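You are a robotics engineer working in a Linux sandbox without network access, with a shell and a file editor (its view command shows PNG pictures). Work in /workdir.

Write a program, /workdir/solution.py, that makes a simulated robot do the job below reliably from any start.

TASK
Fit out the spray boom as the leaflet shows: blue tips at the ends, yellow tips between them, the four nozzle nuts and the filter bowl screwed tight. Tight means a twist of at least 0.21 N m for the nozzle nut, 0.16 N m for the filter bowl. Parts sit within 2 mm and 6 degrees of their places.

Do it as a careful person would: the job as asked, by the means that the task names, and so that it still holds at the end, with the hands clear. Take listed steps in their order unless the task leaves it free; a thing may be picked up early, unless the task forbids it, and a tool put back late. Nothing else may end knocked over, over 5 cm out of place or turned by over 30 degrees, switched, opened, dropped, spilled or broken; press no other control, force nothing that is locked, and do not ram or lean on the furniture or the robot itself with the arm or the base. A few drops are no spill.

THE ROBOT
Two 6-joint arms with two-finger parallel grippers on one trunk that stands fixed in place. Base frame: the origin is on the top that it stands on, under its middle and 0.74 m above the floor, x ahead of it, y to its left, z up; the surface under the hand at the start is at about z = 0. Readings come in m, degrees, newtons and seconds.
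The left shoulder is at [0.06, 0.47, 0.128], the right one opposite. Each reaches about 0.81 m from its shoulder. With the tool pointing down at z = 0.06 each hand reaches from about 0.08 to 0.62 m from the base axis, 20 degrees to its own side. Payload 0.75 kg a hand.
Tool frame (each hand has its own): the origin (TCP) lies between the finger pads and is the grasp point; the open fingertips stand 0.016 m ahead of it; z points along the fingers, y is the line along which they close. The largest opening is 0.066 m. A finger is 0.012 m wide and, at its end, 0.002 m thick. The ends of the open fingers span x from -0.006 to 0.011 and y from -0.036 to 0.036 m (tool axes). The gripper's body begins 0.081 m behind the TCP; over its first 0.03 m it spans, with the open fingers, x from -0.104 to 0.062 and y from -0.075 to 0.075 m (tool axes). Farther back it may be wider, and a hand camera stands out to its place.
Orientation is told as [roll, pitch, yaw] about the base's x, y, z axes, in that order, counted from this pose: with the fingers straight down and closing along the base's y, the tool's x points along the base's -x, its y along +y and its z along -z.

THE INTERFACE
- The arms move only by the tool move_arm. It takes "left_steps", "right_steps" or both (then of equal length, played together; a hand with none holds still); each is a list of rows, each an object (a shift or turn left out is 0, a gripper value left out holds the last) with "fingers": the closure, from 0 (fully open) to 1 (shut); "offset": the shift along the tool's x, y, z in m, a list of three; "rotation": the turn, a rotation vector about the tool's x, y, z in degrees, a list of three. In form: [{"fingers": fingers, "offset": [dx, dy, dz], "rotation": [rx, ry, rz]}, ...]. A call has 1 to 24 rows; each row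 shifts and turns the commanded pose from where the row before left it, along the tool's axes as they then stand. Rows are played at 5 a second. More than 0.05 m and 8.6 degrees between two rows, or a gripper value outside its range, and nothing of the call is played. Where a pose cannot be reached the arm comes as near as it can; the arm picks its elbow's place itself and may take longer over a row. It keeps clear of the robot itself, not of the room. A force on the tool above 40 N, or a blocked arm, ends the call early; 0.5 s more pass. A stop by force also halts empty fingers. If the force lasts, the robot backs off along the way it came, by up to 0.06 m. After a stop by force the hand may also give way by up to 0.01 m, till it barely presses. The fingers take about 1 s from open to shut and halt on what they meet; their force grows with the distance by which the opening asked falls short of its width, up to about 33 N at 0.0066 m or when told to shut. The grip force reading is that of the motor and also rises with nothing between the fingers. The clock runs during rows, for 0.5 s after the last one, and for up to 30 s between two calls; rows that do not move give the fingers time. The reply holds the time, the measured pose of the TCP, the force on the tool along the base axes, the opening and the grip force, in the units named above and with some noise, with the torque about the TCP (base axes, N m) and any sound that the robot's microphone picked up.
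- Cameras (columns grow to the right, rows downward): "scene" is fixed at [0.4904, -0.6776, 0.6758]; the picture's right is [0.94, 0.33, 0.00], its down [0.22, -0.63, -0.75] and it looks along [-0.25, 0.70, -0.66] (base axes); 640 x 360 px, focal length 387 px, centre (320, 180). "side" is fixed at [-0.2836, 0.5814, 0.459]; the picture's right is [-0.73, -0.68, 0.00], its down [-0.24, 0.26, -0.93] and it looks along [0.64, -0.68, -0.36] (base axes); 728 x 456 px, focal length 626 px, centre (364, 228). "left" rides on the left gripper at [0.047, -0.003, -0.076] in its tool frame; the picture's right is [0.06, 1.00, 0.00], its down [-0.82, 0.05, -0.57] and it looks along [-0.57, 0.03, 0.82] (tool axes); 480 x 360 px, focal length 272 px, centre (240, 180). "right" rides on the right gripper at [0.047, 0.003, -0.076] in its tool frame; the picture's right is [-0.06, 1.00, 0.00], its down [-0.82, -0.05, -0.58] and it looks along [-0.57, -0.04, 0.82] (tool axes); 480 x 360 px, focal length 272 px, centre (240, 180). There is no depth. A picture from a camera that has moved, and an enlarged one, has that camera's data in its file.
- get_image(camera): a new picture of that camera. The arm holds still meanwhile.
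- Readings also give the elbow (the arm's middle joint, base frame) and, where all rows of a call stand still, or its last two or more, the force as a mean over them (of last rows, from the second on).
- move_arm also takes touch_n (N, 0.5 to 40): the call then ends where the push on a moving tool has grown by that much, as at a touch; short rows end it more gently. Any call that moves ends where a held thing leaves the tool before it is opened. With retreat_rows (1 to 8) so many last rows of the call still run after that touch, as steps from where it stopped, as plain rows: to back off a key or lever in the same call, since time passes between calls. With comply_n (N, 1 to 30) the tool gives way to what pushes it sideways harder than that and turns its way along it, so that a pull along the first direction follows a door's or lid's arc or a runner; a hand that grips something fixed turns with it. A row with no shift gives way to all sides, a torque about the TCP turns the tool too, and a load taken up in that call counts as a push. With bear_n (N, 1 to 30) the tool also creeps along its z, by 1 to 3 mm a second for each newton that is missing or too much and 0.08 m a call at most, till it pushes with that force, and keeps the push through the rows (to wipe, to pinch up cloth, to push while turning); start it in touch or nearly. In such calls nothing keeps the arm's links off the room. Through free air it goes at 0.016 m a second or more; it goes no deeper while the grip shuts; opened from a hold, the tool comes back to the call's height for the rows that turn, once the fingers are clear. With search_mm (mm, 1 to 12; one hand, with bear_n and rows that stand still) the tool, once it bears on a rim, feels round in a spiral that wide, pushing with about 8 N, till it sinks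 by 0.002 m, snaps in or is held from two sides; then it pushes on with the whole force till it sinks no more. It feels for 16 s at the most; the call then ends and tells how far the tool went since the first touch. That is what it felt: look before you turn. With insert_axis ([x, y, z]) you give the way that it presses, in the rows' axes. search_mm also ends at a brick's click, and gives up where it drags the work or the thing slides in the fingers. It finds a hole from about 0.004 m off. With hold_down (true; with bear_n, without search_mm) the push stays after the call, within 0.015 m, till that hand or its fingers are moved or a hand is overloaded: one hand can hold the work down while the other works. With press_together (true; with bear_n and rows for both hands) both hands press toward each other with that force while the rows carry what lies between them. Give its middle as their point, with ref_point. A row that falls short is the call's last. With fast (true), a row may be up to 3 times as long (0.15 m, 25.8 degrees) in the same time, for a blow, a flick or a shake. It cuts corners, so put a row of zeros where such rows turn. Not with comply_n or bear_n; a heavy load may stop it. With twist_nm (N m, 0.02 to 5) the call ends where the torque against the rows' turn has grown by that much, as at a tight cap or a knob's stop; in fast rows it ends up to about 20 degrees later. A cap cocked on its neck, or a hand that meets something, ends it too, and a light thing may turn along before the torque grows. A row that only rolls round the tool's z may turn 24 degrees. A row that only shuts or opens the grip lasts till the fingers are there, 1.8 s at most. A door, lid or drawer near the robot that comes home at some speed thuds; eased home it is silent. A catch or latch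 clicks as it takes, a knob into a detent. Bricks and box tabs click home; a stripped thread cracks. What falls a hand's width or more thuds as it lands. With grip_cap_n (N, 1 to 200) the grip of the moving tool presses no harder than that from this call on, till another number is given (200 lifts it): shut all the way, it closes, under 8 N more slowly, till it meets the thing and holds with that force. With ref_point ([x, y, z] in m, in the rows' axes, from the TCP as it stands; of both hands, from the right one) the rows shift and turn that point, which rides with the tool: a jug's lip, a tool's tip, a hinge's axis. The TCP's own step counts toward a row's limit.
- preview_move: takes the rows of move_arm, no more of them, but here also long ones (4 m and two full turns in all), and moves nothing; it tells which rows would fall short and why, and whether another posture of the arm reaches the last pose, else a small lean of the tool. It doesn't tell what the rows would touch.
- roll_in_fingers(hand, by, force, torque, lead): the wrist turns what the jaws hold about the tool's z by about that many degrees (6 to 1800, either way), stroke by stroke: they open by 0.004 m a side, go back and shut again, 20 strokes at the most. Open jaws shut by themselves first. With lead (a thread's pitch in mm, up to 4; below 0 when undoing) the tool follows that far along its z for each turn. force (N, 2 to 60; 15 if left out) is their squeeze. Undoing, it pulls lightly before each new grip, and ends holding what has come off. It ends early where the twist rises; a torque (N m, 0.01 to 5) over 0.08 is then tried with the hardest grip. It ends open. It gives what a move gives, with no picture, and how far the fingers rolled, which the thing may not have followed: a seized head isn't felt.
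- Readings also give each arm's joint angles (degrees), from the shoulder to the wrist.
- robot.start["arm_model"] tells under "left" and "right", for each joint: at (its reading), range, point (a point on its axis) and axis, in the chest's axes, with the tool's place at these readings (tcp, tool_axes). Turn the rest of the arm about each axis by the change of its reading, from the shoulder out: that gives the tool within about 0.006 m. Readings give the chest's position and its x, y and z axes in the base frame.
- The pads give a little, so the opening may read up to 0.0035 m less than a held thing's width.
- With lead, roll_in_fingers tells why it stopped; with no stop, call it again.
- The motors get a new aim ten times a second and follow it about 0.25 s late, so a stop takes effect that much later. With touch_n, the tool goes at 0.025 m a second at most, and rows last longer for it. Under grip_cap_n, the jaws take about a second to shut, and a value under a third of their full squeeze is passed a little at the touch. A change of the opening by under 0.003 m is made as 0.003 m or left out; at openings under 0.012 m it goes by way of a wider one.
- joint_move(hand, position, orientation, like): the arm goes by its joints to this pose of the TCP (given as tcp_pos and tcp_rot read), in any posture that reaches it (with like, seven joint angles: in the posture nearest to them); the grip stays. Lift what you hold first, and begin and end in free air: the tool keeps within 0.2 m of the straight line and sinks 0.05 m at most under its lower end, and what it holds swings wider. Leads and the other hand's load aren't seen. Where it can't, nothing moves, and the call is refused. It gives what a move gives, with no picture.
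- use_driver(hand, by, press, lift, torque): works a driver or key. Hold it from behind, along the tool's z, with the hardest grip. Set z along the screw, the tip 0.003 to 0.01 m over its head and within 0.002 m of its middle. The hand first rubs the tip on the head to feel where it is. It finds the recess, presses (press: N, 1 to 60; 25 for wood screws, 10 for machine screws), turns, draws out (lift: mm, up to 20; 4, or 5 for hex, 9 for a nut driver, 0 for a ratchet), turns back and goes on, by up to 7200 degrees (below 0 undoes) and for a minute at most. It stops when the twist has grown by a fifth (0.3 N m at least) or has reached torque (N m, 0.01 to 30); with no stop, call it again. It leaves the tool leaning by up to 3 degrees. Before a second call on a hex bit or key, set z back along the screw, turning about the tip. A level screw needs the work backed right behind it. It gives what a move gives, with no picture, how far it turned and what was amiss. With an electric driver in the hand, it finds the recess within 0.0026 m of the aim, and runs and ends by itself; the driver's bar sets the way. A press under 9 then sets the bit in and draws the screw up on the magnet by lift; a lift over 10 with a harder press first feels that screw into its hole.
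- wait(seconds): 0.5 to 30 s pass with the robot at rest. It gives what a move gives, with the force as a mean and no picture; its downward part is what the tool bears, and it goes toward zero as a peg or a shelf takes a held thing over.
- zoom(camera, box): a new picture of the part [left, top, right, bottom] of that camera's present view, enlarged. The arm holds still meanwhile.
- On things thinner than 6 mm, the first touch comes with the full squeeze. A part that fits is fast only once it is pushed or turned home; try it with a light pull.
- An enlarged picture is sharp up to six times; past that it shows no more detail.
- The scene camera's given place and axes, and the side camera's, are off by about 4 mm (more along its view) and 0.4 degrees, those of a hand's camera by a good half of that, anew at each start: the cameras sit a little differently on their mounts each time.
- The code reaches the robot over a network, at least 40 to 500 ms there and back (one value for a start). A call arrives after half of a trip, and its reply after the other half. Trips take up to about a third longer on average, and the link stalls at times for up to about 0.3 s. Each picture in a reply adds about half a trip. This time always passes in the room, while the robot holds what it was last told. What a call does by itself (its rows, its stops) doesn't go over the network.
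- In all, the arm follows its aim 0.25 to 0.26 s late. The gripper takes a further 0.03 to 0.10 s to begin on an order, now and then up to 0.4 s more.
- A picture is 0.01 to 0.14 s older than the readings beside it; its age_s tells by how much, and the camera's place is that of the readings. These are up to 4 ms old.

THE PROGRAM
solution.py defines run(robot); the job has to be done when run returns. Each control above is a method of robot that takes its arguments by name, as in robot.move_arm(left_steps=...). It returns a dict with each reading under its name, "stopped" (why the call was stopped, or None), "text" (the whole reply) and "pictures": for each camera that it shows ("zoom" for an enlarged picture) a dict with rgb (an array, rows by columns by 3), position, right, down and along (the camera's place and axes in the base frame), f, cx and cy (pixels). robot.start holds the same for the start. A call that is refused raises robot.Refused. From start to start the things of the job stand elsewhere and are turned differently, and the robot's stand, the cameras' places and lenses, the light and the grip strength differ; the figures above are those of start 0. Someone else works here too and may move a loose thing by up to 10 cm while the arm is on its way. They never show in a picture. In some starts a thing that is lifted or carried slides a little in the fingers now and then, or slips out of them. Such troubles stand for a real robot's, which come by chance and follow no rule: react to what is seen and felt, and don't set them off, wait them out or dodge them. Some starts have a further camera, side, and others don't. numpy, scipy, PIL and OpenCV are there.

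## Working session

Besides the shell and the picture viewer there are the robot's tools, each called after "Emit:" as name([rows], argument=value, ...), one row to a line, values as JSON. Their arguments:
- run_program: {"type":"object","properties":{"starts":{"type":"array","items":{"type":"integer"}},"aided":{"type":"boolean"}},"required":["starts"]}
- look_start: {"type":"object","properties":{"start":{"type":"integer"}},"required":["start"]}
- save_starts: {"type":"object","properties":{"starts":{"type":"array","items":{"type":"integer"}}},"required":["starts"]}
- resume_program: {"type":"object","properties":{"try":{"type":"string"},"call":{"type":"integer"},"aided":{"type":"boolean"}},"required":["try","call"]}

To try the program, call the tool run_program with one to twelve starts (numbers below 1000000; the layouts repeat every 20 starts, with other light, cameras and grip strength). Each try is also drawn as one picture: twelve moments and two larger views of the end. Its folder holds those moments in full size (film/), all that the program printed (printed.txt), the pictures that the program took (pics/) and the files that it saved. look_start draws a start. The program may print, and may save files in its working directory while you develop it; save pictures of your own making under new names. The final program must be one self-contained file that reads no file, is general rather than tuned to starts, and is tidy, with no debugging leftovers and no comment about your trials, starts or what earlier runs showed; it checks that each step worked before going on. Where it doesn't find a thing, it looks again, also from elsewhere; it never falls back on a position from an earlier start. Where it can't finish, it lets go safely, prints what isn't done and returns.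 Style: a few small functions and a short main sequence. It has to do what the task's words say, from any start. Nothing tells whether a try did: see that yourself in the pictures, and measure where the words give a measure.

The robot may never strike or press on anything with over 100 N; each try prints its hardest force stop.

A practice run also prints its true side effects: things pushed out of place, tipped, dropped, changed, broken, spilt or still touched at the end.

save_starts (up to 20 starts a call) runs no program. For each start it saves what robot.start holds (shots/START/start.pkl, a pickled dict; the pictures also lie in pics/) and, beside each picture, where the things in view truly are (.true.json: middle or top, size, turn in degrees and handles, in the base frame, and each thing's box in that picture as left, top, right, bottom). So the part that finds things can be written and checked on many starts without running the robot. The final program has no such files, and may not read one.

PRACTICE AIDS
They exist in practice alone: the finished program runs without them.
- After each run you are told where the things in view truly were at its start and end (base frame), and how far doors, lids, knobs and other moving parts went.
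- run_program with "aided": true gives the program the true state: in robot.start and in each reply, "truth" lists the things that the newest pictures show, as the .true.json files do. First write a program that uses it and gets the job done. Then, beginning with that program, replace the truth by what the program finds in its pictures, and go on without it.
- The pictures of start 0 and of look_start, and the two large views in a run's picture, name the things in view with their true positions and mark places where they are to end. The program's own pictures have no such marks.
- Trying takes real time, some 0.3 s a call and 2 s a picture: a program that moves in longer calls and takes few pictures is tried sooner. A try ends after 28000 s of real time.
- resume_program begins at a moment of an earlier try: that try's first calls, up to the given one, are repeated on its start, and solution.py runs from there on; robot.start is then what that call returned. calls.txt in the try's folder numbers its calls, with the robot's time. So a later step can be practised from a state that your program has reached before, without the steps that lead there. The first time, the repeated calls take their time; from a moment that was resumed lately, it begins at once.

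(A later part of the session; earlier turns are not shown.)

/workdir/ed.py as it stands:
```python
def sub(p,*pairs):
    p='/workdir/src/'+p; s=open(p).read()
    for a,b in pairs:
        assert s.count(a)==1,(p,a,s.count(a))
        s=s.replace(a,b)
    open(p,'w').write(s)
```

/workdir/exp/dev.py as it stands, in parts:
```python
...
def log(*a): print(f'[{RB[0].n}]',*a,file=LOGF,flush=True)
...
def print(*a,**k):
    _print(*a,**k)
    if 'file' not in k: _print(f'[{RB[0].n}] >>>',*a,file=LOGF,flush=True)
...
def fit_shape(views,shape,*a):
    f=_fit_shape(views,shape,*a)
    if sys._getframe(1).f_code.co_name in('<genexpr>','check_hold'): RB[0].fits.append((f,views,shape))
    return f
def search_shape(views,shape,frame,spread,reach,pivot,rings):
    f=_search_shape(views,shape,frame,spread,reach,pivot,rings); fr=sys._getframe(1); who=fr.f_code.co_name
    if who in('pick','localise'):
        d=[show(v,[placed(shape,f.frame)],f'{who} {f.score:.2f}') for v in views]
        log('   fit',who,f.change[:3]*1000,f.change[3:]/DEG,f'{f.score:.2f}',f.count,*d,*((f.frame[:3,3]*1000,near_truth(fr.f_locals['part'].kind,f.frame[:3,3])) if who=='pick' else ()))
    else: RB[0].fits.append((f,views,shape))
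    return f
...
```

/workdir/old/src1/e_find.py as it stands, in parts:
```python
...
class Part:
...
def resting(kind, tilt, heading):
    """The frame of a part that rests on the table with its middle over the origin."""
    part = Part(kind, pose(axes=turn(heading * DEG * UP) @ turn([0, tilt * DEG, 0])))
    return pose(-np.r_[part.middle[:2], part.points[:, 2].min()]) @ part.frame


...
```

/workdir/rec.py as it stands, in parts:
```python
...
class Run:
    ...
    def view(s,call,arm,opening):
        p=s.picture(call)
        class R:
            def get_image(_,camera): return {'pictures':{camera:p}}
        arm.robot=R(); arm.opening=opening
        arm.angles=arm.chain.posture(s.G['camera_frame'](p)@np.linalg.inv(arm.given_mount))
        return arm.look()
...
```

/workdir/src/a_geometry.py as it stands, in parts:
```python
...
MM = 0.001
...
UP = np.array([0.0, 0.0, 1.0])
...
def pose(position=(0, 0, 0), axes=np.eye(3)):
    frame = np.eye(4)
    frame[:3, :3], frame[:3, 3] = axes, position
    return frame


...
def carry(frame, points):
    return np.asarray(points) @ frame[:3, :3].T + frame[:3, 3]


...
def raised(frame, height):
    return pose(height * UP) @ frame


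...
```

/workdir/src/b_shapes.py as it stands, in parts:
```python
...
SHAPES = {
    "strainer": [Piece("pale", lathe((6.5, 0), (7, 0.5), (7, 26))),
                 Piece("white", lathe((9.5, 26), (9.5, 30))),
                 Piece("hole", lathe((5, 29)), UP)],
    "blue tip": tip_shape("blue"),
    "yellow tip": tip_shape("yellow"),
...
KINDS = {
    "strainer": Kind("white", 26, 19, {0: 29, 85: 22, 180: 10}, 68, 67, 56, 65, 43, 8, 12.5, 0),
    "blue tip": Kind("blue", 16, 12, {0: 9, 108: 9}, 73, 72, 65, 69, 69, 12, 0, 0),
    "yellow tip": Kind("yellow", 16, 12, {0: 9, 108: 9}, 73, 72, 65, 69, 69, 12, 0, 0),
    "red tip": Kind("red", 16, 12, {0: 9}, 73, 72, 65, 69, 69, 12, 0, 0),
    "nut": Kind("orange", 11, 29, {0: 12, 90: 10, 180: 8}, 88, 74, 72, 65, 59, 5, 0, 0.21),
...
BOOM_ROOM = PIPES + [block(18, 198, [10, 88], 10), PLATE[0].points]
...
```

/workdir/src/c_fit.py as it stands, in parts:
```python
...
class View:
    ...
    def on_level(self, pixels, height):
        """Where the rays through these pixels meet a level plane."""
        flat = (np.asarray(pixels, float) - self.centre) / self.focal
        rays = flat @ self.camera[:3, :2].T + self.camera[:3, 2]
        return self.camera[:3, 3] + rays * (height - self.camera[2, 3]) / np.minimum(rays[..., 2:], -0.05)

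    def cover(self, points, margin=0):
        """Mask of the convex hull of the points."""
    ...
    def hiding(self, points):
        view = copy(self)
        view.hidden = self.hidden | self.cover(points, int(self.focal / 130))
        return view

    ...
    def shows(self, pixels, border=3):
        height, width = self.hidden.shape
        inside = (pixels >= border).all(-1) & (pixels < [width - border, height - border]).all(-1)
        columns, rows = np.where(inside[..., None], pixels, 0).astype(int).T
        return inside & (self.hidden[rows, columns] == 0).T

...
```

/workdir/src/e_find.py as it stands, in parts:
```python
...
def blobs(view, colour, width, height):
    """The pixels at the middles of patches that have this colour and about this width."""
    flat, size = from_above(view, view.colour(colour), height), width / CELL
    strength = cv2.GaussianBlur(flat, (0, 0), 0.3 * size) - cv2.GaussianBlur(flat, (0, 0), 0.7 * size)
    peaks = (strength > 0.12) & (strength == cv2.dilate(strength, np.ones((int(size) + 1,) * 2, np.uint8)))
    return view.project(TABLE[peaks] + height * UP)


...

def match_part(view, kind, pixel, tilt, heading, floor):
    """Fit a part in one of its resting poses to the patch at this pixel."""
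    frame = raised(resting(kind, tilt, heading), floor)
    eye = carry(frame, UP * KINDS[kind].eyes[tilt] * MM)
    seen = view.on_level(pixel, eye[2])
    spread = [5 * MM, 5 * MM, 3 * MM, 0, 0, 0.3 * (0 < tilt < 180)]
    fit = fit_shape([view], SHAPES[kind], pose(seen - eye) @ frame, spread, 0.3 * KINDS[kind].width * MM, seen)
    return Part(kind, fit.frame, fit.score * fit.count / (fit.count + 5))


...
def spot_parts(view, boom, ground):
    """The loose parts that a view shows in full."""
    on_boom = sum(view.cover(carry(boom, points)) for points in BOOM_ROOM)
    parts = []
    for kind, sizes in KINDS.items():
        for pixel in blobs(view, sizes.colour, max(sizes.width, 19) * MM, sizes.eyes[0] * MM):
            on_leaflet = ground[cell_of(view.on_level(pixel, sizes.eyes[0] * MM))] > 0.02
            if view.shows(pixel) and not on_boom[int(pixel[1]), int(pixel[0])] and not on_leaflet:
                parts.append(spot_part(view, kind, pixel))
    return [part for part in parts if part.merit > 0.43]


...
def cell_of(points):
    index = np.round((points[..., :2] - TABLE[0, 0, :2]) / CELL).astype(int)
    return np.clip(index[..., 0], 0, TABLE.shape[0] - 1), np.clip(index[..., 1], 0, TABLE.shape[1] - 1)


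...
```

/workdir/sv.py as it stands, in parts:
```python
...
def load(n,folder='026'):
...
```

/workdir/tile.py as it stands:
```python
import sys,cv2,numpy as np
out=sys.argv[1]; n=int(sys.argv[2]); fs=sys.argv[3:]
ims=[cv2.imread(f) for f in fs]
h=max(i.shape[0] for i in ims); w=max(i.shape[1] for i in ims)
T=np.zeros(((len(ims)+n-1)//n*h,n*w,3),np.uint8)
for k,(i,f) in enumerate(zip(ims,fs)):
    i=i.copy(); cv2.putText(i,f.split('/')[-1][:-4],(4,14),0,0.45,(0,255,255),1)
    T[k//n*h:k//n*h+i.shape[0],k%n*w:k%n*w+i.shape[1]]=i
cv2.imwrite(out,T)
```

```bash
cd /workdir && grep -v TEXT runs/032_start242/log.txt | sed -n '1,3p' | cut -c1-600; sed -n 97,112p runs/032_start242/log.txt | cut -c1-520; python3 ts2.py 242:391:strainer:195:-48 242:425:strainer:195:-48 242:462:strainer:195:-48 242:2203:bowl:295:-123 242:2252:bowl:295:-123 242:2247:bowl:295:-123; ls runs/032_start242/film | head -20
```

```text
[18] boom [104.8 -50.5   0. ] [0.  0.  3.2] [(array([ 1. ,  0.8, -0.9, -2.8,  1.5,  2.9]), array([-3.3, -3.1,  2.3]), array([-2. , -0.2,  4. ])), (array([-1.4,  0.1, -0.6,  2.2,  0.3,  0.8]), array([0.8, 0.5, 0.8]), array([ 0.4,  1.5, -3.8]))]
[43] survey 15 blue tip 249,-237 0.80; blue tip 237,-218 0.74; bowl 292,-110 0.72 t92; filter 232,-3 0.77; nut 287,91 0.94; nut 273,155 0.92; nut 298,286 0.92; nut 339,-33 0.86; red tip 208,-274 0.56; strainer 277,-54 0.92; strainer 355,18 0.92; strainer 241,362 0.91; strainer 236,-67 0.90; yellow tip 252,-286 0.88; yellow tip 205,-224 0.58
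[43] ===== put strainer -180 clock 102.2
[296] >>> Setback: no loose strainer is in sight
[325] survey 12 blue tip 237,-229 0.82; bowl 282,-117 0.74 t92; filter 227,-6 0.78; nut 289,272 0.94; nut 283,97 0.93; nut 334,-40 0.90; nut 272,141 0.89; red tip 202,-272 0.53; red tip 242,-325 0.47; strainer 191,-29 0.87 t85; yellow tip 240,-278 0.69; yellow tip 205,-229 0.56
[325] ===== put strainer 60 clock 535.4
[332]    fit localise [-5.8  0.5 -2.5] [-0.5 -0.5 -1.1] 0.65 181 d49
[333]    fit localise [0.2 0.3 0.2] [-0.1  0.2  0. ] 0.57 220 d50 d51
[333]   height strainer [-0.1 -0.5 46.4] 0.29 share 0.85 False d52 truth [189. -26.] foot -5 tilt 86
[333]  plan strainer right 5.2 [190.8 -28.7   9.9] tilt 85 merit 0.87 -30/25/-0 put [ 325. -200.    0.] 105/-60/0
[339]  plan strainer right 5.2 [200.9 -31.5  12.3] tilt 85 merit 0.78 -28/25/0 put [ 325. -200.    0.] 105/-60/0
[343]    fit pick [-0.2  0.8 -4.5] [ 0.   0.  -0.4] 0.64 74 d53 [177.9 -18.4   5.5] truth [189. -26.] foot -5 tilt 86
[345]    fit pick [-0.3 -0.4  0.5] [0.  0.  0.4] 0.67 82 d54 [177.5 -18.9   6. ] truth [189. -26.] foot -5 tilt 86
[346]    go missed [204.2 -33.   25.3] -28/25/0 [  9.3 -11.5 -16.1] [-2.6  0.4 -1.8]
[348]    sink 41.5->33.2 (to 17.3) off [-10.1   5.7] F 18.5->15.2 lim 6 bend -4.3 steps 2 -22/26/3
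[350]    go missed [204.3 -31.1  62.4] -25/26/2 [-18.    9.8  11.3] [1.7 0.5 1.5]
[351]    hold [14.6 -1.8 36.7] axis [-48.8  -1.3] refit [0. 0. 0.] [0. 0.] 0.00/0 0.00/0 w0.0 d55 est [196.6 -29.5  23.7] 83.7 truth [188. -54.] foot -5 tilt 86
[351] >>> Setback: the strainer is not in the fingers as it should be
[380] survey 11 blue tip 191,-319 0.69; blue tip 243,-220 0.67; bowl 292,-112 0.57 t92; nut 277,150 0.89; nut 292,99 0.87; nut 303,280 0.82; nut 337,-49 0.81; red tip 202,-272 0.57; strainer 252,2 0.59 t85; yellow tip 246,-269 0.58; yellow tip 199,-223 0.57
391 [] | []
425 [([175.0, -58.0, 10.0], 0.47, 85, 0.0), ([198.0, -48.0, 10.0], 0.4, 85, 0.011)] | [('strainer', [175.0, -58.0, 10.0], 0.47), ('filter', [224.0, -23.0, 9.0], 0.81)]
462 [([198.0, -48.0, 10.0], 0.36, 85, 0.011)] | [('filter', [223.0, -23.0, 9.0], 0.81)]
2203 [([290.0, -122.0, 15.0], 0.34, 92, 0.0)] | []
2252 [([294.0, -118.0, 34.0], 0.16, 0, 0.011)] | []
2247 [([287.0, -127.0, 21.0], 0.0, 92, 0.0)] | []
00_0s.png
01_91s.png
02_226s.png
03_346s.png
04_661s.png
05_1074s.png
06_1478s.png
07_2017s.png
08_2748s.png
09_3206s.png
10_3745s.png
11_4225s.png
```

View /workdir/v/a.png

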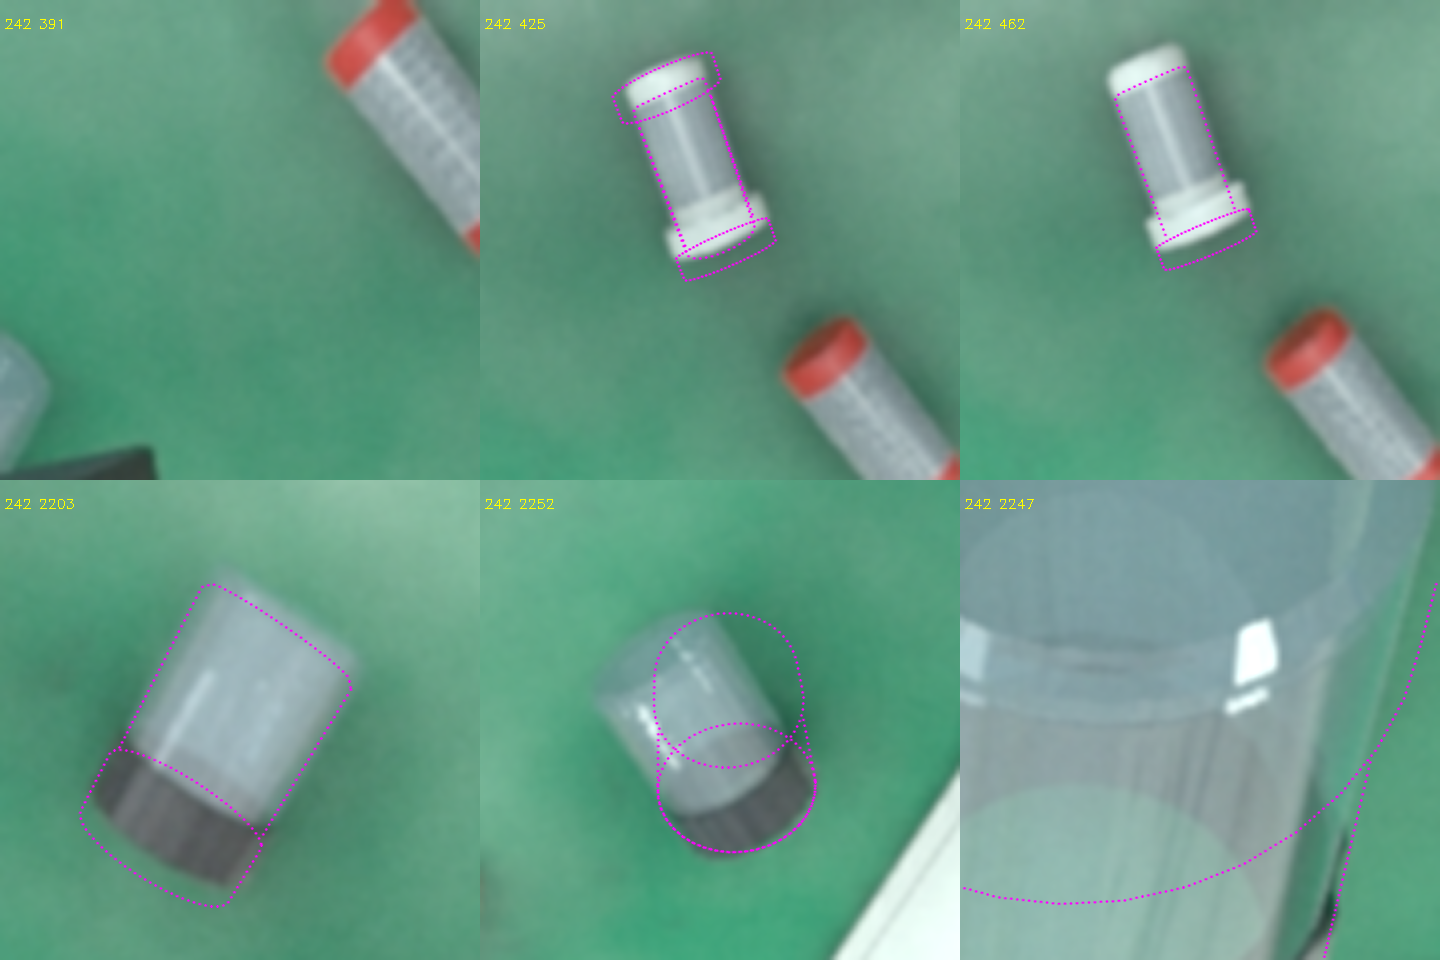

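```bash
cd /workdir && grep -v TEXT runs/032_start242/log.txt | grep -E "plan|pick|missed|=====" | sed -n '1,28p' | cut -c1-170; echo; sed -n 494,514p runs/032_start242/log.txt | cut -c1-220
```

```text
[43] ===== put strainer -180 clock 102.2
[43]  plan strainer right 0.0 [277.5 -53.9  27.4] tilt 0 merit 0.92 0/0/0
[45]  plan strainer right 0.0 [282.5 -51.7  27.6] tilt 0 merit 0.84 0/0/0
[49]    fit pick [-0.1  1.7  0.8] [0. 0. 0.] 0.88 127 d0 [282.4 -49.9   2.4] truth [275. -48.] foot 0 tilt 0
[51]    fit pick [ 0.3  0.5 -0.4] [0. 0. 0.] 0.85 128 d1 [282.7 -49.4   2. ] truth [275. -48.] foot 0 tilt 0
[89] ===== secure strainer -180 clock 181.8
[122] ===== put strainer 180 clock 214.8
[122]  plan strainer left 0.0 [240.7 362.4  26.8] tilt 0 merit 0.91 0/0/0
[127]  plan strainer left 0.0 [243.8 351.2  28.8] tilt 0 merit 0.90 0/0/0
[131]    fit pick [-0.3 -0.7  1.6] [0. 0. 0.] 0.94 139 d15 [243.5 350.5   4.4] truth [249. 353.] foot 0 tilt 0
[133]    fit pick [ 0.   0.  -0.2] [0. 0. 0.] 0.88 135 d16 [243.5 350.5   4.2] truth [249. 353.] foot 0 tilt 0
[172] ===== secure strainer 180 clock 284.2
[203] ===== put strainer -60 clock 315.4
[203]  plan strainer right 0.2 [235.8 -66.9  26.6] tilt 0 merit 0.90 0/0/0
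[210]  plan strainer right 0.0 [244.2 -74.8  27.5] tilt 0 merit 0.83 0/0/0
[214]    fit pick [ 0. -0.  0.] [0. 0. 0.] 0.00 0 d30 [244.2 -74.8   1.5] truth [189. -26.] foot -6 tilt 85
[215]  plan strainer right 0.0 [244.2 -74.8  27.5] tilt 0 merit 0.83 0/0/0
[218]  plan strainer right 1.1 [361.1  11.3  27.9] tilt 0 merit 0.84 -180/0/0
[220]  plan strainer right 1.2 [367.7   1.3  28.4] tilt 0 merit 0.94 -180/0/0
[225]    fit pick [-0.4 -3.5  0.4] [0. 0. 0.] 0.97 139 d31 [367.3  -2.2   2.7] truth [350.   4.] foot 0 tilt 0
[227]    fit pick [-0.1 -0.1  0.1] [0. 0. 0.] 0.95 145 d32 [367.2  -2.4   2.8] truth [350.   4.] foot 0 tilt 0
[263] ===== secure strainer -60 clock 425.0
[296] ===== put strainer 60 clock 460.8
[325] ===== put strainer 60 clock 535.4
[333]  plan strainer right 5.2 [190.8 -28.7   9.9] tilt 85 merit 0.87 -30/25/-0 put [ 325. -200.    0.] 105/-60/0
[339]  plan strainer right 5.2 [200.9 -31.5  12.3] tilt 85 merit 0.78 -28/25/0 put [ 325. -200.    0.] 105/-60/0
[343]    fit pick [-0.2  0.8 -4.5] [ 0.   0.  -0.4] 0.64 74 d53 [177.9 -18.4   5.5] truth [189. -26.] foot -5 tilt 86
[345]    fit pick [-0.3 -0.4  0.5] [0.  0.  0.4] 0.67 82 d54 [177.5 -18.9   6. ] truth [189. -26.] foot -5 tilt 86

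[1887]     twist 7 4 6 4 4 7 9 7 7 7 4 4 at [ 97.4 129.9  82. ] F [0.1, -0.7, 1.6] w 0.0276 g 33.1
[1902]     twist 9 10 7 10 5 5 9 4 7 6 8 6 at [ 97.2 129.6  80.6] F [-0.2, 1.0, 1.2] w 0.0278 g 33.1
[1917]     twist 6 -4 12 0 -1 3 2 9 5 8 9 6 at [ 97.2 129.5  79.4] F [1.1, 0.6, 0.0] w 0.0276 g 32.7
[1932]     twist 2 6 3 7 1 7 7 12 6 3 3 8 at [ 97.1 129.7  77.9] F [0.3, -0.4, 0.3] w 0.0276 g 32.4
[1947]     twist 9 -7 7 5 6 9 8 11 12 5 9 3 at [ 97.1 129.5  76.5] F [0.0, 1.5, -0.6] w 0.0278 g 33.0
[1962]     twist 11 6 -1 -1 2 -4 7 3 2 5 6 3 at [ 97.1 129.3  75.8] F [-0.4, -0.1, 0.2] w 0.0276 g 32.9
[1977]     twist 6 1 3 10 7 8 4 4 9 5 1 8 at [ 97.2 129.4  74.2] F [0.5, 0.1, 1.5] w 0.0276 g 33.2
[1990]     twist 2 10 27(2.1) .35(2.6) .31(2.2) .29(2.2) .26(2.7) .29(3.0) .39(3.4) .39(3.7) at [ 96.1 129.9  73.5] F [-1.4, -1.4, -0.1] w 0.0276 g 32.3
[1994]    fit localise [-0.3 -0.  -1.2] [-0.3 -0.4 -0.2] 0.82 65 d291
[1995]    fit localise [-0.4  0.2  0.4] [ 0.  -0.   0.1] 0.76 83 d292 d293
[1995]   height nut [ 1.4  0.2 59.2] 0.69 share 0.68 True d294 truth [105. 130.] foot 59 tilt 0
[1995] ===== put filter 0 clock 3220.2
[1995]  plan filter right 9.0 [233.5 -23.3  10. ] tilt 90 merit 0.82 -136/30/-0 put [300. 175.   0.] 45/-60/0
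[2002]  plan filter right 8.7 [230.5 -25.9   9.6] tilt 90 merit 0.82 -136/30/0 put [300. 175.   0.] 45/-60/0
[2008]    fit pick [ 2.3  0.8 -2.6] [ 0.   0.  -0.8] 0.88 135 d295 [257.7  -2.    7. ] truth [238. -16.] foot -1 tilt 90
[2009]    go missed [229.1 -28.5  42.5] -137/30/0 [ -6.4  -3.3 -11.1] [-1.1  0.   0.8]
[2010]    fit pick [-0.  -0.   0.3] [0. 0. 0.] 0.87 135 d296 [257.7  -2.    7.3] truth [238. -16.] foot -1 tilt 90
[2011] TEXT stops so far: 1, the hardest at 40 N
[2011] TEXT stopped in row 6 (right hand): the force on the tool passed its limit at 40 N (the readings are from after the stop); the commanded pose is now the measured one
[2011] >>> Setback: the right arm was stopped: stopped in row 6 (right hand): the force on the tool passed its limit at 40 N (the readings are from after the stop); the commanded pose is now the measured one
[2041] survey 3 bowl 292,-107 0.75 t92; filter 228,-16 0.80 t90; red tip 202,-272 0.47
```

```bash
cd /workdir && sed -n 72,89p runs/032_start255/log.txt | cut -c1-200; echo ...; sed -n 150,165p runs/032_start255/log.txt | cut -c1-200;  python3 tile.py v/a.png 3 runs/032_start255/d0{39,41,44,96}.jpg runs/032_start255/d100.jpg runs/032_start242/d296.jpg
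```

```text
[203]    fit pick [ 0.  -0.4 -0.2] [0. 0. 0.] 0.97 148 d31 [ 475.6 -165.6   -3.5] truth [ 473. -170.] foot 0 tilt 0
[207]    sink 40.9->32.8 (to 32.5) off [-0.3 -1.3] F 4.1->0.5 lim 6 bend -2.1 steps 3 -0/-0/-0
[210]    hold [ 0.2  1.  36.6] axis [-0.4 -2.3] refit [ 0.3 -0.2  0.3] [-0.3 -2.2] 0.33/43 0.84/110 w16.8 d32 est [ 476.2 -164.4   26. ] 2.3 truth [ 474. -169.] foot 30 tilt 2
[214]    fit localise [ 0.7 -0.7 -3. ] [0.7 0.1 1.3] 0.69 281 d33
[219]    sink 83.8->76.2 (to 77.0) off [ 0.3 -0.3] F 3.8->4.4 lim 6 bend 0.5 steps 4 -0/-0/-2
[221]    hold [ 0.2  1.  36.6] axis [-0.4 -2.3] refit [ 0.1 -0.   0. ] [-0.3 -0.1] 0.84/103 0.83/101 w16.8 d34 est [ 256.  -154.8   75.9] 0.1 truth [ 255. -160.] foot 76 tilt 0
[221]    fit localise [ 0.6 -0.1 -0.5] [ 0.2  0.4 -0.1] 0.63 306 d35 d36
[221]    offset [-0.1  0.  76.4] tilt 0.3
[230]    sink 76.4->62.8 (to 56.0) off [-0.   0.5] F 4.4->13.2 lim 8 bend 4.9 steps 9 -0/-1/-2
[232] ===== secure strainer -60 clock 327.1
[234]    fit localise [-0.5 -0.4  0.4] [ 0.1 -0.4  0.1] 0.62 200 d37
[235]    fit localise [ 0.3 -0.1  0.1] [ 0.   0.2 -0. ] 0.58 258 d38 d39
[235]   height strainer [ 0.1  0.8 62.5] 0.99 share 0.49 True d40 truth [ 255. -160.] foot 62 tilt 0
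[251]    sink 96.8->89.0 (to 65.0) off [-0.2  1.5] F 3.0->29.9 lim 25 bend 20.1 steps 14 -0/0/0
[256]    fit localise [-0.2  0.3 -0.1] [-0.3 -0.3  0. ] 0.60 190 d41
[257]    fit localise [ 0.2 -0.3 -0.3] [0.1 0.3 0. ] 0.57 254 d42 d43
[257]   height strainer [ 0.3  1.2 57.8] 0.17 share 0.49 False d44 truth [ 255. -158.] foot 58 tilt 11
[257] >>> Setback: the strainer is not on its place
...
[460]  plan strainer right 0.2 [167.5 -77.2  27.1] tilt 0 merit 0.92 0/0/0
[464]    fit pick [-0.   1.2 -0.7] [0. 0. 0.] 0.97 141 d86 [167.5 -75.9   0.5] truth [168. -81.] foot 0 tilt 0
[466]    fit pick [-0.1  0.1 -0.3] [0. 0. 0.] 0.93 142 d87 [167.5 -75.8   0.2] truth [168. -81.] foot 0 tilt 0
[471]    sink 44.6->36.2 (to 36.2) off [0.  0.1] F 4.5->4.7 lim 6 bend -0.5 steps 4 0/0/0
[474]    hold [ 0.3 -0.  35.7] axis [-0.3 -0.2] refit [-0.  -0.2  0.5] [-0.3 -0.4] 0.67/88 0.81/106 w16.8 d88 est [169.5 -76.2  32. ] 0.6 truth [170. -82.] foot 32 tilt 1
[478]    fit localise [-1.5  0.8 -1.6] [-0.7 -0.3 -0.1] 0.68 283 d89
[482]    sink 85.2->77.6 (to 77.0) off [-0.5  0. ] F 4.5->3.8 lim 6 bend -1.6 steps 3 -0/-0/-0
[484]    hold [ 0.3 -0.  35.7] axis [-0.3 -0.2] refit [ 0.3  0.  -0.2] [-0.2 -0.1] 0.83/100 0.82/98 w16.8 d90 est [255.4 -34.5  77.4] 0.2 truth [254. -39.] foot 76 tilt 1
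[484]    fit localise [ 0.4 -0.3  0.4] [0.2 0.4 0. ] 0.63 302 d91 d92
[484]    offset [-0.7  0.4 77. ] tilt 0.7
[494]    sink 77.0->62.4 (to 56.0) off [ 0.4 -0. ] F 3.8->12.1 lim 8 bend 3.9 steps 10 0/-1/-0
[496] ===== secure strainer 60 clock 776.2
[498]    fit localise [-1.  -0.2 -0.3] [-0.1 -0.6 -0. ] 0.64 191 d93
[499]    fit localise [ 0.1  0.3 -0.4] [-0.2  0.2  0.1] 0.55 232 d94 d95
[499]   height strainer [ 0.1 -0.2 63.9] 0.95 share 0.20 False d96 truth [255. -40.] foot 62 tilt 1
[499] >>> Setback: the strainer is not on its place
```

View /workdir/v/a.png

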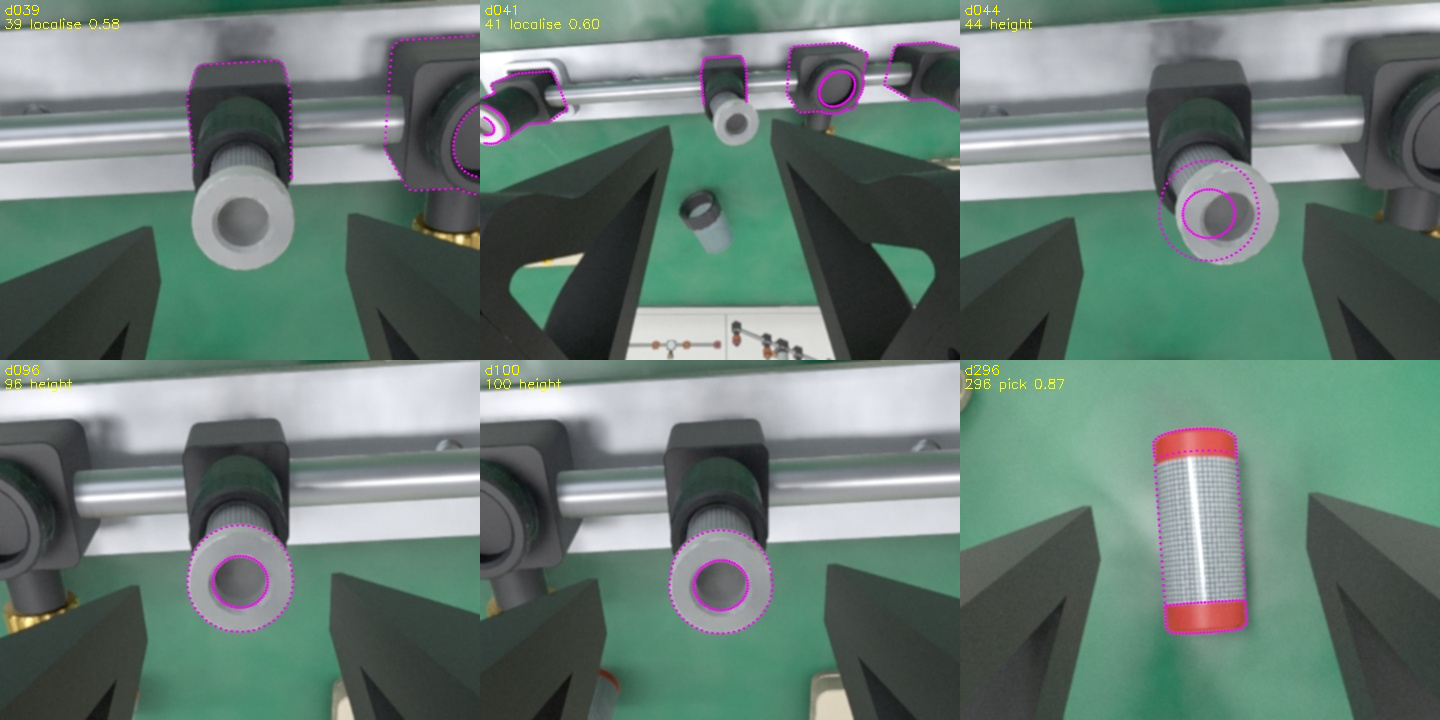

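```bash
cd /workdir && ls -d runs/0{29,30,31,32}_* | wc -l; cat > st2.py <<'E'
import re,glob,collections,numpy as np
rows=collections.defaultdict(list)
for f in sorted(glob.glob('runs/03[0-9]_*/log.txt')+glob.glob('runs/029_*/log.txt')):
    for l in open(f):
        m=re.match(r'\[(\d+)\]   height (.*?) \[(.*?)\] ([\d.]+) share ([\d.]+) (\w+) d\d+ truth \[(.*?)\] foot (-?\d+) tilt (\d+)',l)
        if m:
            k=m[2].split()[-1]; foot=int(m[8]); h=float(m[3].split()[2]); on=foot>35 and abs(h-foot)<8
            rows[k,on].append((float(m[4]),float(m[5]),int(m[9]),f.split('/')[1],m[1],foot,h,m[6]))
for (k,on),r in sorted(rows.items()):
    a=np.array([x[:3] for x in r]); print(k,on,len(r),'score',np.percentile(a[:,0],[0,2,10,50,100]).round(2),'share',np.percentile(a[:,1],[0,2,10,50,100]).round(2))
    for x in r:
        if on and (x[0]<.5 or x[1]<.3 or x[2]>4) or not on: print('    ',x)
E
python3 st2.py | cut -c1-140 | head -90; sed -n 133,148p runs/032_start255/log.txt | cut -c1-170
```

```text
26
bowl False 12 score [0.12 0.12 0.12 0.12 0.16] share [0.3  0.41 0.82 0.83 0.87]
     (0.12, 0.83, 92, '029_start230', '1654', -1, 43.6, 'False')
     (0.16, 0.83, 92, '029_start230', '1688', -1, 43.3, 'False')
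     (0.15, 0.82, 92, '029_start230', '1722', -1, 43.9, 'False')
     (0.14, 0.84, 92, '029_start230', '1756', -1, 43.8, 'False')
     (0.12, 0.83, 92, '029_start230', '1790', -1, 43.0, 'False')
     (0.12, 0.82, 92, '029_start230', '1824', -1, 44.4, 'False')
     (0.13, 0.83, 92, '029_start230', '1857', -1, 43.3, 'False')
     (0.14, 0.83, 92, '029_start230', '1891', -1, 43.3, 'False')
     (0.12, 0.82, 92, '029_start230', '1925', -1, 43.6, 'False')
     (0.12, 0.83, 92, '029_start230', '1958', -1, 43.2, 'False')
     (0.12, 0.87, 92, '032_start242', '2234', -1, 43.1, 'False')
     (0.12, 0.3, 92, '032_start242', '2281', -1, 43.9, 'False')
bowl True 32 score [0.39 0.4  0.44 0.52 0.59] share [0.62 0.63 0.66 0.69 0.78]
     (0.45, 0.67, 0, '029_start224', '1727', 41, 41.9, 'True')
     (0.41, 0.68, 0, '032_start242', '2522', 41, 41.9, 'True')
     (0.44, 0.74, 0, '032_start243', '1770', 41, 40.8, 'True')
     (0.47, 0.71, 0, '032_start248', '1579', 47, 47.3, 'True')
     (0.39, 0.69, 0, '032_start248', '1699', 41, 41.2, 'True')
     (0.48, 0.68, 0, '032_start253', '1770', 41, 42.2, 'True')
     (0.47, 0.66, 0, '032_start255', '1991', 41, 41.4, 'True')
     (0.46, 0.69, 0, '032_start257', '1645', 41, 42.0, 'True')
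     (0.46, 0.67, 0, '032_start258', '1801', 41, 41.5, 'True')
     (0.49, 0.7, 0, '032_start259', '1626', 47, 47.6, 'True')
     (0.41, 0.68, 0, '032_start259', '1748', 41, 41.6, 'True')
filter False 1 score [0.05 0.05 0.05 0.05 0.05] share [0.8 0.8 0.8 0.8 0.8]
     (0.05, 0.8, 90, '032_start242', '2046', -1, 50.2, 'False')
filter True 34 score [0.63 0.64 0.64 0.67 0.78] share [0.95 0.95 0.96 0.97 0.98]
nut False 9 score [0.01 0.01 0.02 0.03 0.1 ] share [0.   0.05 0.26 0.95 1.  ]
     (0.01, 0.97, 0, '029_start223', '1013', 0, 57.4, 'False')
     (0.04, 0.33, 0, '029_start223', '1103', 0, 59.8, 'False')
     (0.03, 0.97, 0, '029_start223', '1276', 0, 57.1, 'False')
     (0.06, 1.0, 0, '029_start232', '913', 0, 67.4, 'False')
     (0.07, 0.0, 0, '029_start232', '1017', 0, 68.2, 'False')
     (0.1, 1.0, 0, '029_start232', '1120', 0, 69.1, 'False')
     (0.02, 0.95, 0, '032_start240', '931', 0, 58.5, 'False')
     (0.03, 0.85, 0, '032_start242', '1160', 0, 58.3, 'False')
     (0.02, 0.85, 0, '032_start250', '1185', 0, 58.8, 'False')
nut True 141 score [0.02 0.43 0.58 0.69 0.8 ] share [0.67 0.68 0.69 0.74 0.97]
     (0.04, 0.97, 0, '029_start223', '1613', 65, 57.9, 'False')
     (0.09, 0.93, 0, '029_start231', '879', 65, 57.4, 'False')
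     (0.02, 0.97, 0, '032_start242', '1366', 65, 57.1, 'False')
strainer False 17 score [0.2  0.2  0.23 0.29 0.49] share [0.   0.   0.   0.34 1.  ]
     (0.33, 0.02, 1, '029_start220', '616', 43, 59.5, 'False')
     (0.33, 0.04, 1, '029_start220', '689', 43, 56.9, 'False')
     (0.29, 0.14, 1, '029_start220', '826', 43, 58.1, 'False')
     (0.42, 0.0, 0, '029_start222', '143', 0, 42.6, 'False')
     (0.37, 0.0, 0, '029_start223', '286', 0, 43.5, 'False')
     (0.45, 0.0, 0, '029_start228', '134', 0, 43.6, 'False')
     (0.21, 1.0, 16, '029_start229', '264', 60, 48.9, 'False')
     (0.2, 1.0, 16, '029_start229', '298', 60, 48.8, 'False')
     (0.29, 0.85, 86, '032_start242', '333', -5, 46.4, 'False')
     (0.28, 0.44, 86, '032_start242', '387', -5, 47.0, 'False')
     (0.25, 0.8, 86, '032_start242', '421', -5, 42.6, 'False')
     (0.31, 0.0, 86, '032_start242', '458', -5, 45.5, 'False')
     (0.26, 0.34, 86, '032_start242', '491', -5, 44.6, 'False')
     (0.27, 0.79, 86, '032_start242', '527', -5, 45.6, 'False')
     (0.24, 0.31, 1, '032_start250', '565', 43, 51.0, 'False')
     (0.49, 0.6, 10, '032_start255', '424', 54, 63.9, 'True')
     (0.36, 0.5, 10, '032_start255', '427', 54, 63.3, 'True')
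strainer True 212 score [0.17 0.22 0.31 0.93 1.  ] share [0.   0.   0.59 0.73 1.  ]
     (0.27, 0.15, 1, '029_start220', '466', 43, 50.2, 'False')
     (0.25, 0.85, 0, '029_start221', '395', 43, 50.6, 'False')
     (0.34, 0.0, 0, '029_start221', '468', 43, 45.3, 'False')
     (0.25, 0.86, 0, '029_start221', '503', 43, 44.9, 'False')
     (0.23, 0.84, 0, '029_start221', '539', 43, 43.8, 'False')
     (0.27, 0.42, 0, '029_start221', '574', 43, 45.1, 'False')
     (0.28, 0.86, 0, '029_start221', '605', 43, 43.9, 'False')
     (0.3, 0.84, 0, '029_start221', '640', 43, 44.3, 'False')
     (0.3, 0.33, 0, '029_start221', '674', 43, 44.4, 'False')
     (0.33, 0.0, 0, '029_start221', '708', 43, 43.4, 'False')
     (0.34, 0.0, 0, '029_start221', '740', 43, 44.7, 'False')
     (0.31, 0.0, 0, '029_start221', '776', 43, 45.4, 'False')
     (0.84, 0.7, 5, '029_start229', '453', 55, 56.8, 'True')
     (0.83, 0.66, 5, '029_start229', '456', 55, 57.1, 'True')
     (0.36, 0.0, 1, '029_start229', '520', 43, 43.3, 'False')
     (0.25, 0.82, 0, '029_start230', '369', 43, 42.5, 'False')
     (0.22, 0.34, 1, '032_start250', '231', 43, 43.0, 'False')
     (0.21, 0.85, 1, '032_start250', '399', 43, 44.7, 'False')
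     (0.27, 0.83, 1, '032_start250', '432', 43, 45.0, 'False')
     (0.22, 0.36, 1, '032_start250', '466', 43, 43.9, 'False')
     (0.26, 0.9, 1, '032_start250', '498', 43, 43.1, 'False')
     (0.24, 0.83, 1, '032_start250', '531', 43, 43.2, 'False')
     (0.29, 0.91, 1, '032_start250', '597', 43, 44.6, 'False')
     (0.22, 0.82, 1, '032_start250', '630', 43, 43.4, 'False')
     (0.21, 0.36, 1, '032_start250', '664', 43, 43.4, 'False')
     (0.17, 0.49, 11, '032_start255', '257', 58, 57.8, 'False')
     (0.17, 1.0, 11, '032_start255', '289', 58, 58.2, 'False')
     (0.95, 0.2, 1, '032_start255', '499', 62, 63.9, 'False')
     (0.94, 0.14, 1, '032_start255', '531', 62, 63.9, 'False')
[377] >>> Setback: the strainer does not go into its place
[389]    sink 13.3->-1.7 (to -11.0) off [0.7 1.5] F 3.9->10.6 lim 5 bend 1.0 steps 8 -1/-18/5
[419] survey 14 blue tip 372,-389 0.81; blue tip 414,-291 0.77; bowl 391,-173 0.90 t92; filter 336,-87 0.75; nut 343,327 0.94; nut 495,124 0.92; nut 439,68 0.90; nut 463,
[419] ===== put strainer -60 clock 666.6
[423]    fit localise [0.6 0.8 0. ] [-0.6  0.2  0.4] 0.55 169 d74
[424]    fit localise [ 0.2 -0.1 -0.3] [ 0.   0.2 -0. ] 0.55 241 d75 d76
[424]   height strainer [ 0.4  2.2 63.9] 0.49 share 0.60 True d77 truth [ 256. -159.] foot 54 tilt 10
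[424] ===== secure strainer -60 clock 686.5
[426]    fit localise [0.1 0.4 0.5] [-0.1 -0.   0. ] 0.58 187 d78
[427]    fit localise [ 0.2 -0.2  0.1] [0.1 0.2 0. ] 0.52 234 d79 d80
[427]   height strainer [-0.1  1.9 63.3] 0.36 share 0.50 True d81 truth [ 256. -159.] foot 54 tilt 10
[450]    sink 100.9->73.3 (to 65.0) off [-2.5 -1.6] F 0.3->32.0 lim 25 bend 14.5 steps 21 0/0/-0
[455]    fit localise [-0.1  0.  -0.2] [-0.1 -0.3 -0.1] 0.56 177 d82
[456]    fit localise [ 0.2 -0.4 -0.1] [0.2 0.3 0. ] 0.51 227 d83 d84
[456]   height strainer [ 0.2  0.8 44.4] 0.85 share 0.70 True d85 truth [ 256. -159.] foot 43 tilt 0
[456] ===== put strainer 60 clock 723.9
```

```bash
cd /workdir && sed -n 388,400p runs/032_start242/log.txt | cut -c1-200; python3 tile.py v/a.png 3 runs/032_start242/d0{52,59,67}.jpg runs/032_start242/d2{29,30}.jpg runs/032_start255/d081.jpg; python3 st2.py | grep -A4 "^tip" | cut -c1-140
```

```text
[1297]    fit pick [-3.5 -1.3  0.1] [0. 0. 0.] 0.82 122 d227 [199.7  22.3   1.5] truth [186.  23.] foot 0 tilt 0
[1299]    fit pick [-1.1  0.1  0.5] [0. 0. 0.] 0.83 128 d228 [198.5  22.4   2. ] truth [186.  23.] foot 0 tilt 0
[1304]    sink 29.1->22.0 (to 23.0) off [-0.1 -0.8] F 3.5->4.2 lim 6 bend 0.9 steps 4 30/-0/0
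[1308]    hold [-1.3 -0.2 19.9] axis [1.6 0.2] refit [ 0.1 -2.   0.8] [1.4 0.5] 0.14/18 0.66/87 w27.4 d229 est [198.5  21.4  30.7] 1.4 truth [186.  22.] foot 30 tilt 0
[1312]    fit localise [ 8.1  0.  -0.2] [ 1.  -1.9  0.6] 0.54 186 d230
[1312] >>> Setback: the yellow tip has left its place
[1324]    sink 12.0->-0.0 (to -10.0) off [ 1.  -0.1] F 3.1->8.8 lim 5 bend 3.9 steps 8 30/2/0
[1355] survey 5 bowl 285,-110 0.77 t92; nut 196,24 0.93; nut 310,293 0.80; red tip 201,-274 0.46; strainer 538,216 0.47 t85
[1355] ===== put yellow tip -60 clock 2380.2
[1359]    fit localise [-0.2  0.1 -0.6] [-0.6 -0.2  0. ] 0.59 184 d231
[1360]    fit localise [-0.1  0.5  0.1] [-0.3  0.1 -0.1] 0.54 231 d232 d233
[1360]   height yellow tip [ 0.4 -0.1 69.2] 1.00 share 0.98 True d234 truth [ 105. -110.] foot 69 tilt 0
[1360] ===== secure yellow tip -60 clock 2406.4
tip False 20 score [0.05 0.05 0.06 0.06 0.08] share [0.   0.   0.02 0.78 1.  ]
     (0.08, 0.33, 0, '029_start223', '899', 0, 66.3, 'False')
     (0.06, 0.0, 0, '029_start223', '932', 0, 71.4, 'False')
     (0.08, 0.8, 0, '029_start223', '965', 0, 66.9, 'False')
     (0.06, 0.0, 108, '029_start223', '1174', -5, 70.2, 'False')
--
tip True 90 score [0.06 0.9  0.96 1.   1.  ] share [0.3  0.97 0.97 0.97 0.98]
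     (0.06, 0.3, 1, '032_start255', '679', 69, 67.1, 'False')
```

View /workdir/v/a.png

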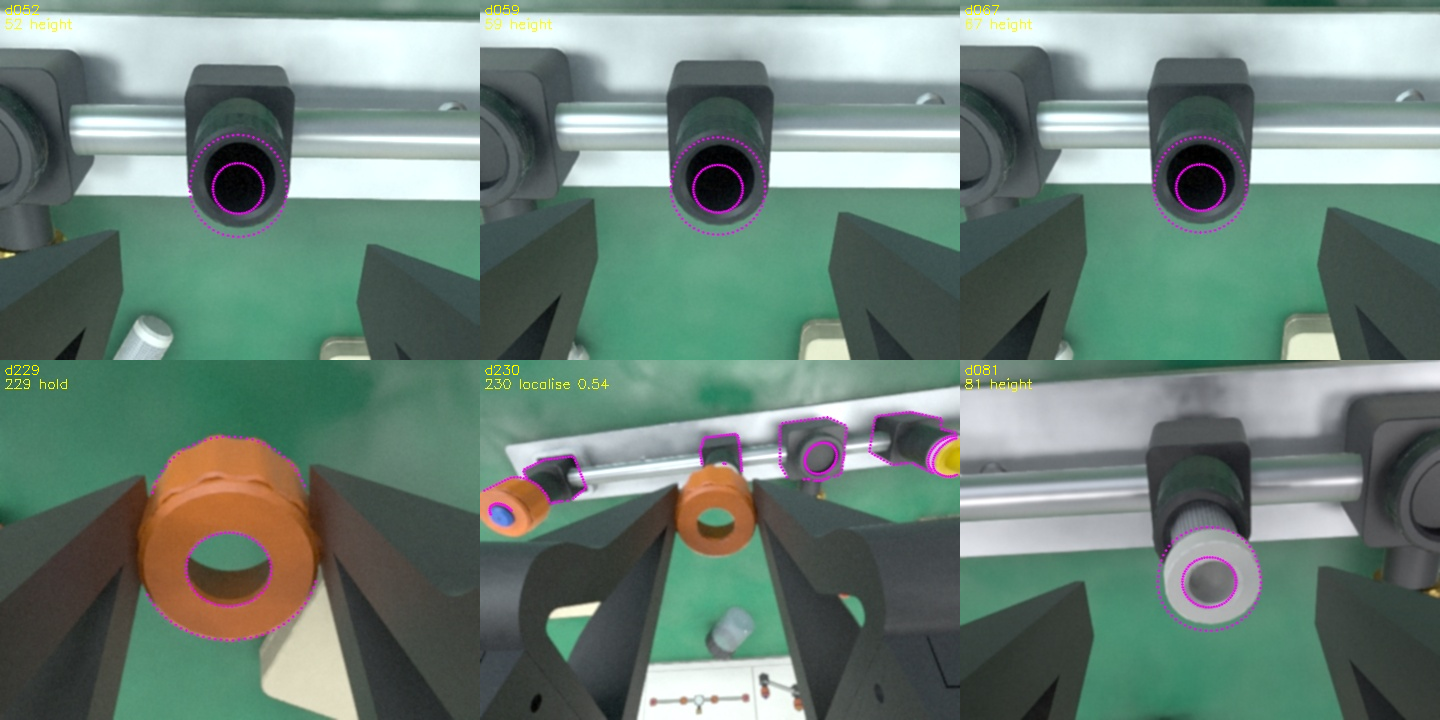

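```bash
cd /workdir && cat > /tmp/e1.py <<'E'
from ed import sub
sub('e_find.py',
('''def match_part(view, kind, pixel, tilt, heading, floor):
    """Fit a part in one of its resting poses to the patch at this pixel."""
    frame = raised(resting(kind, tilt, heading), floor)
    eye = carry(frame, UP * KINDS[kind].eyes[tilt] * MM)
    seen = view.on_level(pixel, eye[2])
    spread = [5 * MM, 5 * MM, 3 * MM, 0, 0, 0.3 * (0 < tilt < 180)]
    fit = fit_shape([view], SHAPES[kind], pose(seen - eye) @ frame, spread, 0.3 * KINDS[kind].width * MM, seen)
    return Part(kind, fit.frame, fit.score * fit.count / (fit.count + 5))
''','''def found(kind, fit):
    return Part(kind, fit.frame, fit.score * fit.count / (fit.count + 5))


def match_part(view, kind, pixel, tilt, heading, floor):
    """Fit a part in one of its resting poses to the patch at this pixel."""
    frame = raised(resting(kind, tilt, heading), floor)
    eye = carry(frame, UP * KINDS[kind].eyes[tilt] * MM)
    seen = view.on_level(pixel, eye[2])
    spread = [5 * MM, 5 * MM, 3 * MM, 0, 0, 0.3 * (0 < tilt < 180)]
    return found(kind, fit_shape([view], SHAPES[kind], pose(seen - eye) @ frame, spread, 0.3 * KINDS[kind].width * MM, seen))


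def match_again(view, part, reach, rings):
    """Fit a part that is known roughly."""
    spread = [reach, reach, 0.6 * reach, 0, 0, 0.15 * (1 < part.tilt < 179)]
    return found(part.kind, search_shape([view], SHAPES[part.kind], part.frame, spread, reach, part.middle, rings))
'''),
('''    on_boom = sum(view.cover(carry(boom, points)) for points in BOOM_ROOM)
    parts = []
    for kind, sizes in KINDS.items():
        for pixel in blobs(view, sizes.colour, max(sizes.width, 19) * MM, sizes.eyes[0] * MM):
            on_leaflet = ground[cell_of(view.on_level(pixel, sizes.eyes[0] * MM))] > 0.02
            if view.shows(pixel) and not on_boom[int(pixel[1]), int(pixel[0])] and not on_leaflet:
''','''    beside_boom, parts = view, []
    for points in BOOM_ROOM:
        beside_boom = beside_boom.hiding(carry(boom, points))
    for kind, sizes in KINDS.items():
        for pixel in blobs(beside_boom, sizes.colour, max(sizes.width, 19) * MM, sizes.eyes[0] * MM):
            on_leaflet = ground[cell_of(view.on_level(pixel, sizes.eyes[0] * MM))] > 0.02
            if beside_boom.shows(pixel) and not on_leaflet:
'''))
E
python3 /tmp/e1.py; cat ed.py; cat tl.py; grep -n "" runs/032_start242/result*.* 2>/dev/null | head -5; ls runs/032_start242 | grep -v -E "^(d[0-9]|ck)"
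```

```text
def sub(p,*pairs):
    p='/workdir/src/'+p; s=open(p).read()
    for a,b in pairs:
        assert s.count(a)==1,(p,a,s.count(a))
        s=s.replace(a,b)
    open(p,'w').write(s)
import sys,time; from rec import *
G=lib(); globals().update({k:v for k,v in G.items() if not k.startswith('__') and k not in('show',)})
np.set_printoptions(linewidth=200,suppress=True,precision=1)
def cases(d):
    r=Run(d,G); held=None; step=None
    for l in r.log:
        m=re.match(r'\[(\d+)\] (.*)',l)
        if not m: continue
        c,t=int(m[1]),m[2]
        h=re.match(r'===== (\w+) (.*?) (-?\d+) clock',t)
        if h: step=(h[2],int(h[3])); held=None
        h=re.search(r'hold \[(.*?)\] axis.* w([\d.]+)',t)
        if h: held=(np.array(h[1].split(),float)*MM,float(h[2])*MM)
        h=re.search(r'fit localise.* ([\d.]+) (\d+) d\d+$',t)
        if h and c in r.pic:
            b=r.bench(c); arm=b.arms['right' in r.pic[c]]; kind,y=step
            v=r.view(c,arm,held[1] if held else straddle(kind))
            if held: screen=Part(kind,arm.tool@pose(held[0],POINTING_DOWN)).points
            else: screen=np.vstack([Part(kind,b.seat(y,z)).points for z in(KINDS[kind].home,KINDS[kind].guided)])
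            yield dict(name=f'{d[-3:]}:{c}',view=v.hiding(screen),shape=b.landmarks(),pivot=arm.tool[:3,3],old=float(h[1]),y=y,kind=kind)
if __name__=='__main__':
    C=[]
    for d in sorted(glob.glob('runs/029_*')):
        cs=list(cases(d)); bad=[c for c in cs if c['old']<.45][:4]; good=[c for c in cs if c['old']>=.45][::7][:6]
        for c in bad+good:
            v=c['view']; C.append(dict(c,view=dict(v.__dict__,rgb=v.rgb.astype(np.float16),tones={}),shape=[tuple(p) for p in c['shape']]))
    pickle.dump(C,open('loc_cases.pkl','wb')); print(len(C))
calls.txt
film
film.png
ground1.png
ground10.png
ground11.png
ground12.png
ground2.png
ground3.png
ground4.png
ground5.png
ground6.png
ground7.png
ground8.png
ground9.png
log.txt
pics
printed.txt
solution.py
```

```bash
cd /workdir && ls shots/2/pics; python3 - <<'E'
import json,glob
j=json.load(open(glob.glob('shots/2/pics/*scene*.true.json')[0]))
print(str(j)[:900])
E
grep -m2 -E "^\[[0-9]+\] (survey|boom)" runs/032_start242/log.txt | cut -c1-100
```

```text
000_left.json
000_left.png
000_left.true.json
000_right.json
000_right.png
000_right.true.json
000_scene.json
000_scene.png
000_scene.true.json
000_side.json
000_side.png
000_side.true.json
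{'time_s': 0.0, 'things': [{'name': 'tip strainer', 'centre': [0.228, -0.073, 0.015], 'size': [0.019, 0.019, 0.03], 'yaw': -14.0, 'tilt': 0, 'foot_top_z': [0.0, 0.03], 'box': [359, 226, 368, 241]}, {'name': 'blue spray tip', 'centre': [0.193, -0.322, 0.016], 'size': [0.019, 0.019, 0.019], 'yaw': -90.0, 'tilt': 0, 'foot_top_z': [0.006, 0.025], 'box': [444, 316, 455, 328]}, {'name': 'tip strainer', 'centre': [0.249, 0.353, 0.015], 'size': [0.019, 0.019, 0.03], 'yaw': 64.0, 'tilt': 0, 'foot_top_z': [0.0, 0.03], 'box': [253, 137, 260, 149]}, {'name': 'yellow spray tip', 'centre': [0.192, -0.226, 0.016], 'size': [0.019, 0.019, 0.019], 'yaw': -90.0, 'tilt': 0, 'foot_top_z': [0.006, 0.025], 'box': [402, 283, 413, 294]}, {'name': 'tip strainer', 'centre': [0.35, 0.004, 0.015], 'size': [0.019, 0.019, 0.03], 'yaw': -31.0, 'tilt': 0, 'foot_top_z': [0.0, 0.03], 'box': [374, 184, 382, 198]}, {'name':
[18] boom [104.8 -50.5   0. ] [0.  0.  3.2] [(array([ 1. ,  0.8, -0.9, -2.8,  1.5,  2.9]), array([-3
[43] survey 15 blue tip 249,-237 0.80; blue tip 237,-218 0.74; bowl 292,-110 0.72 t92; filter 232,-3
```

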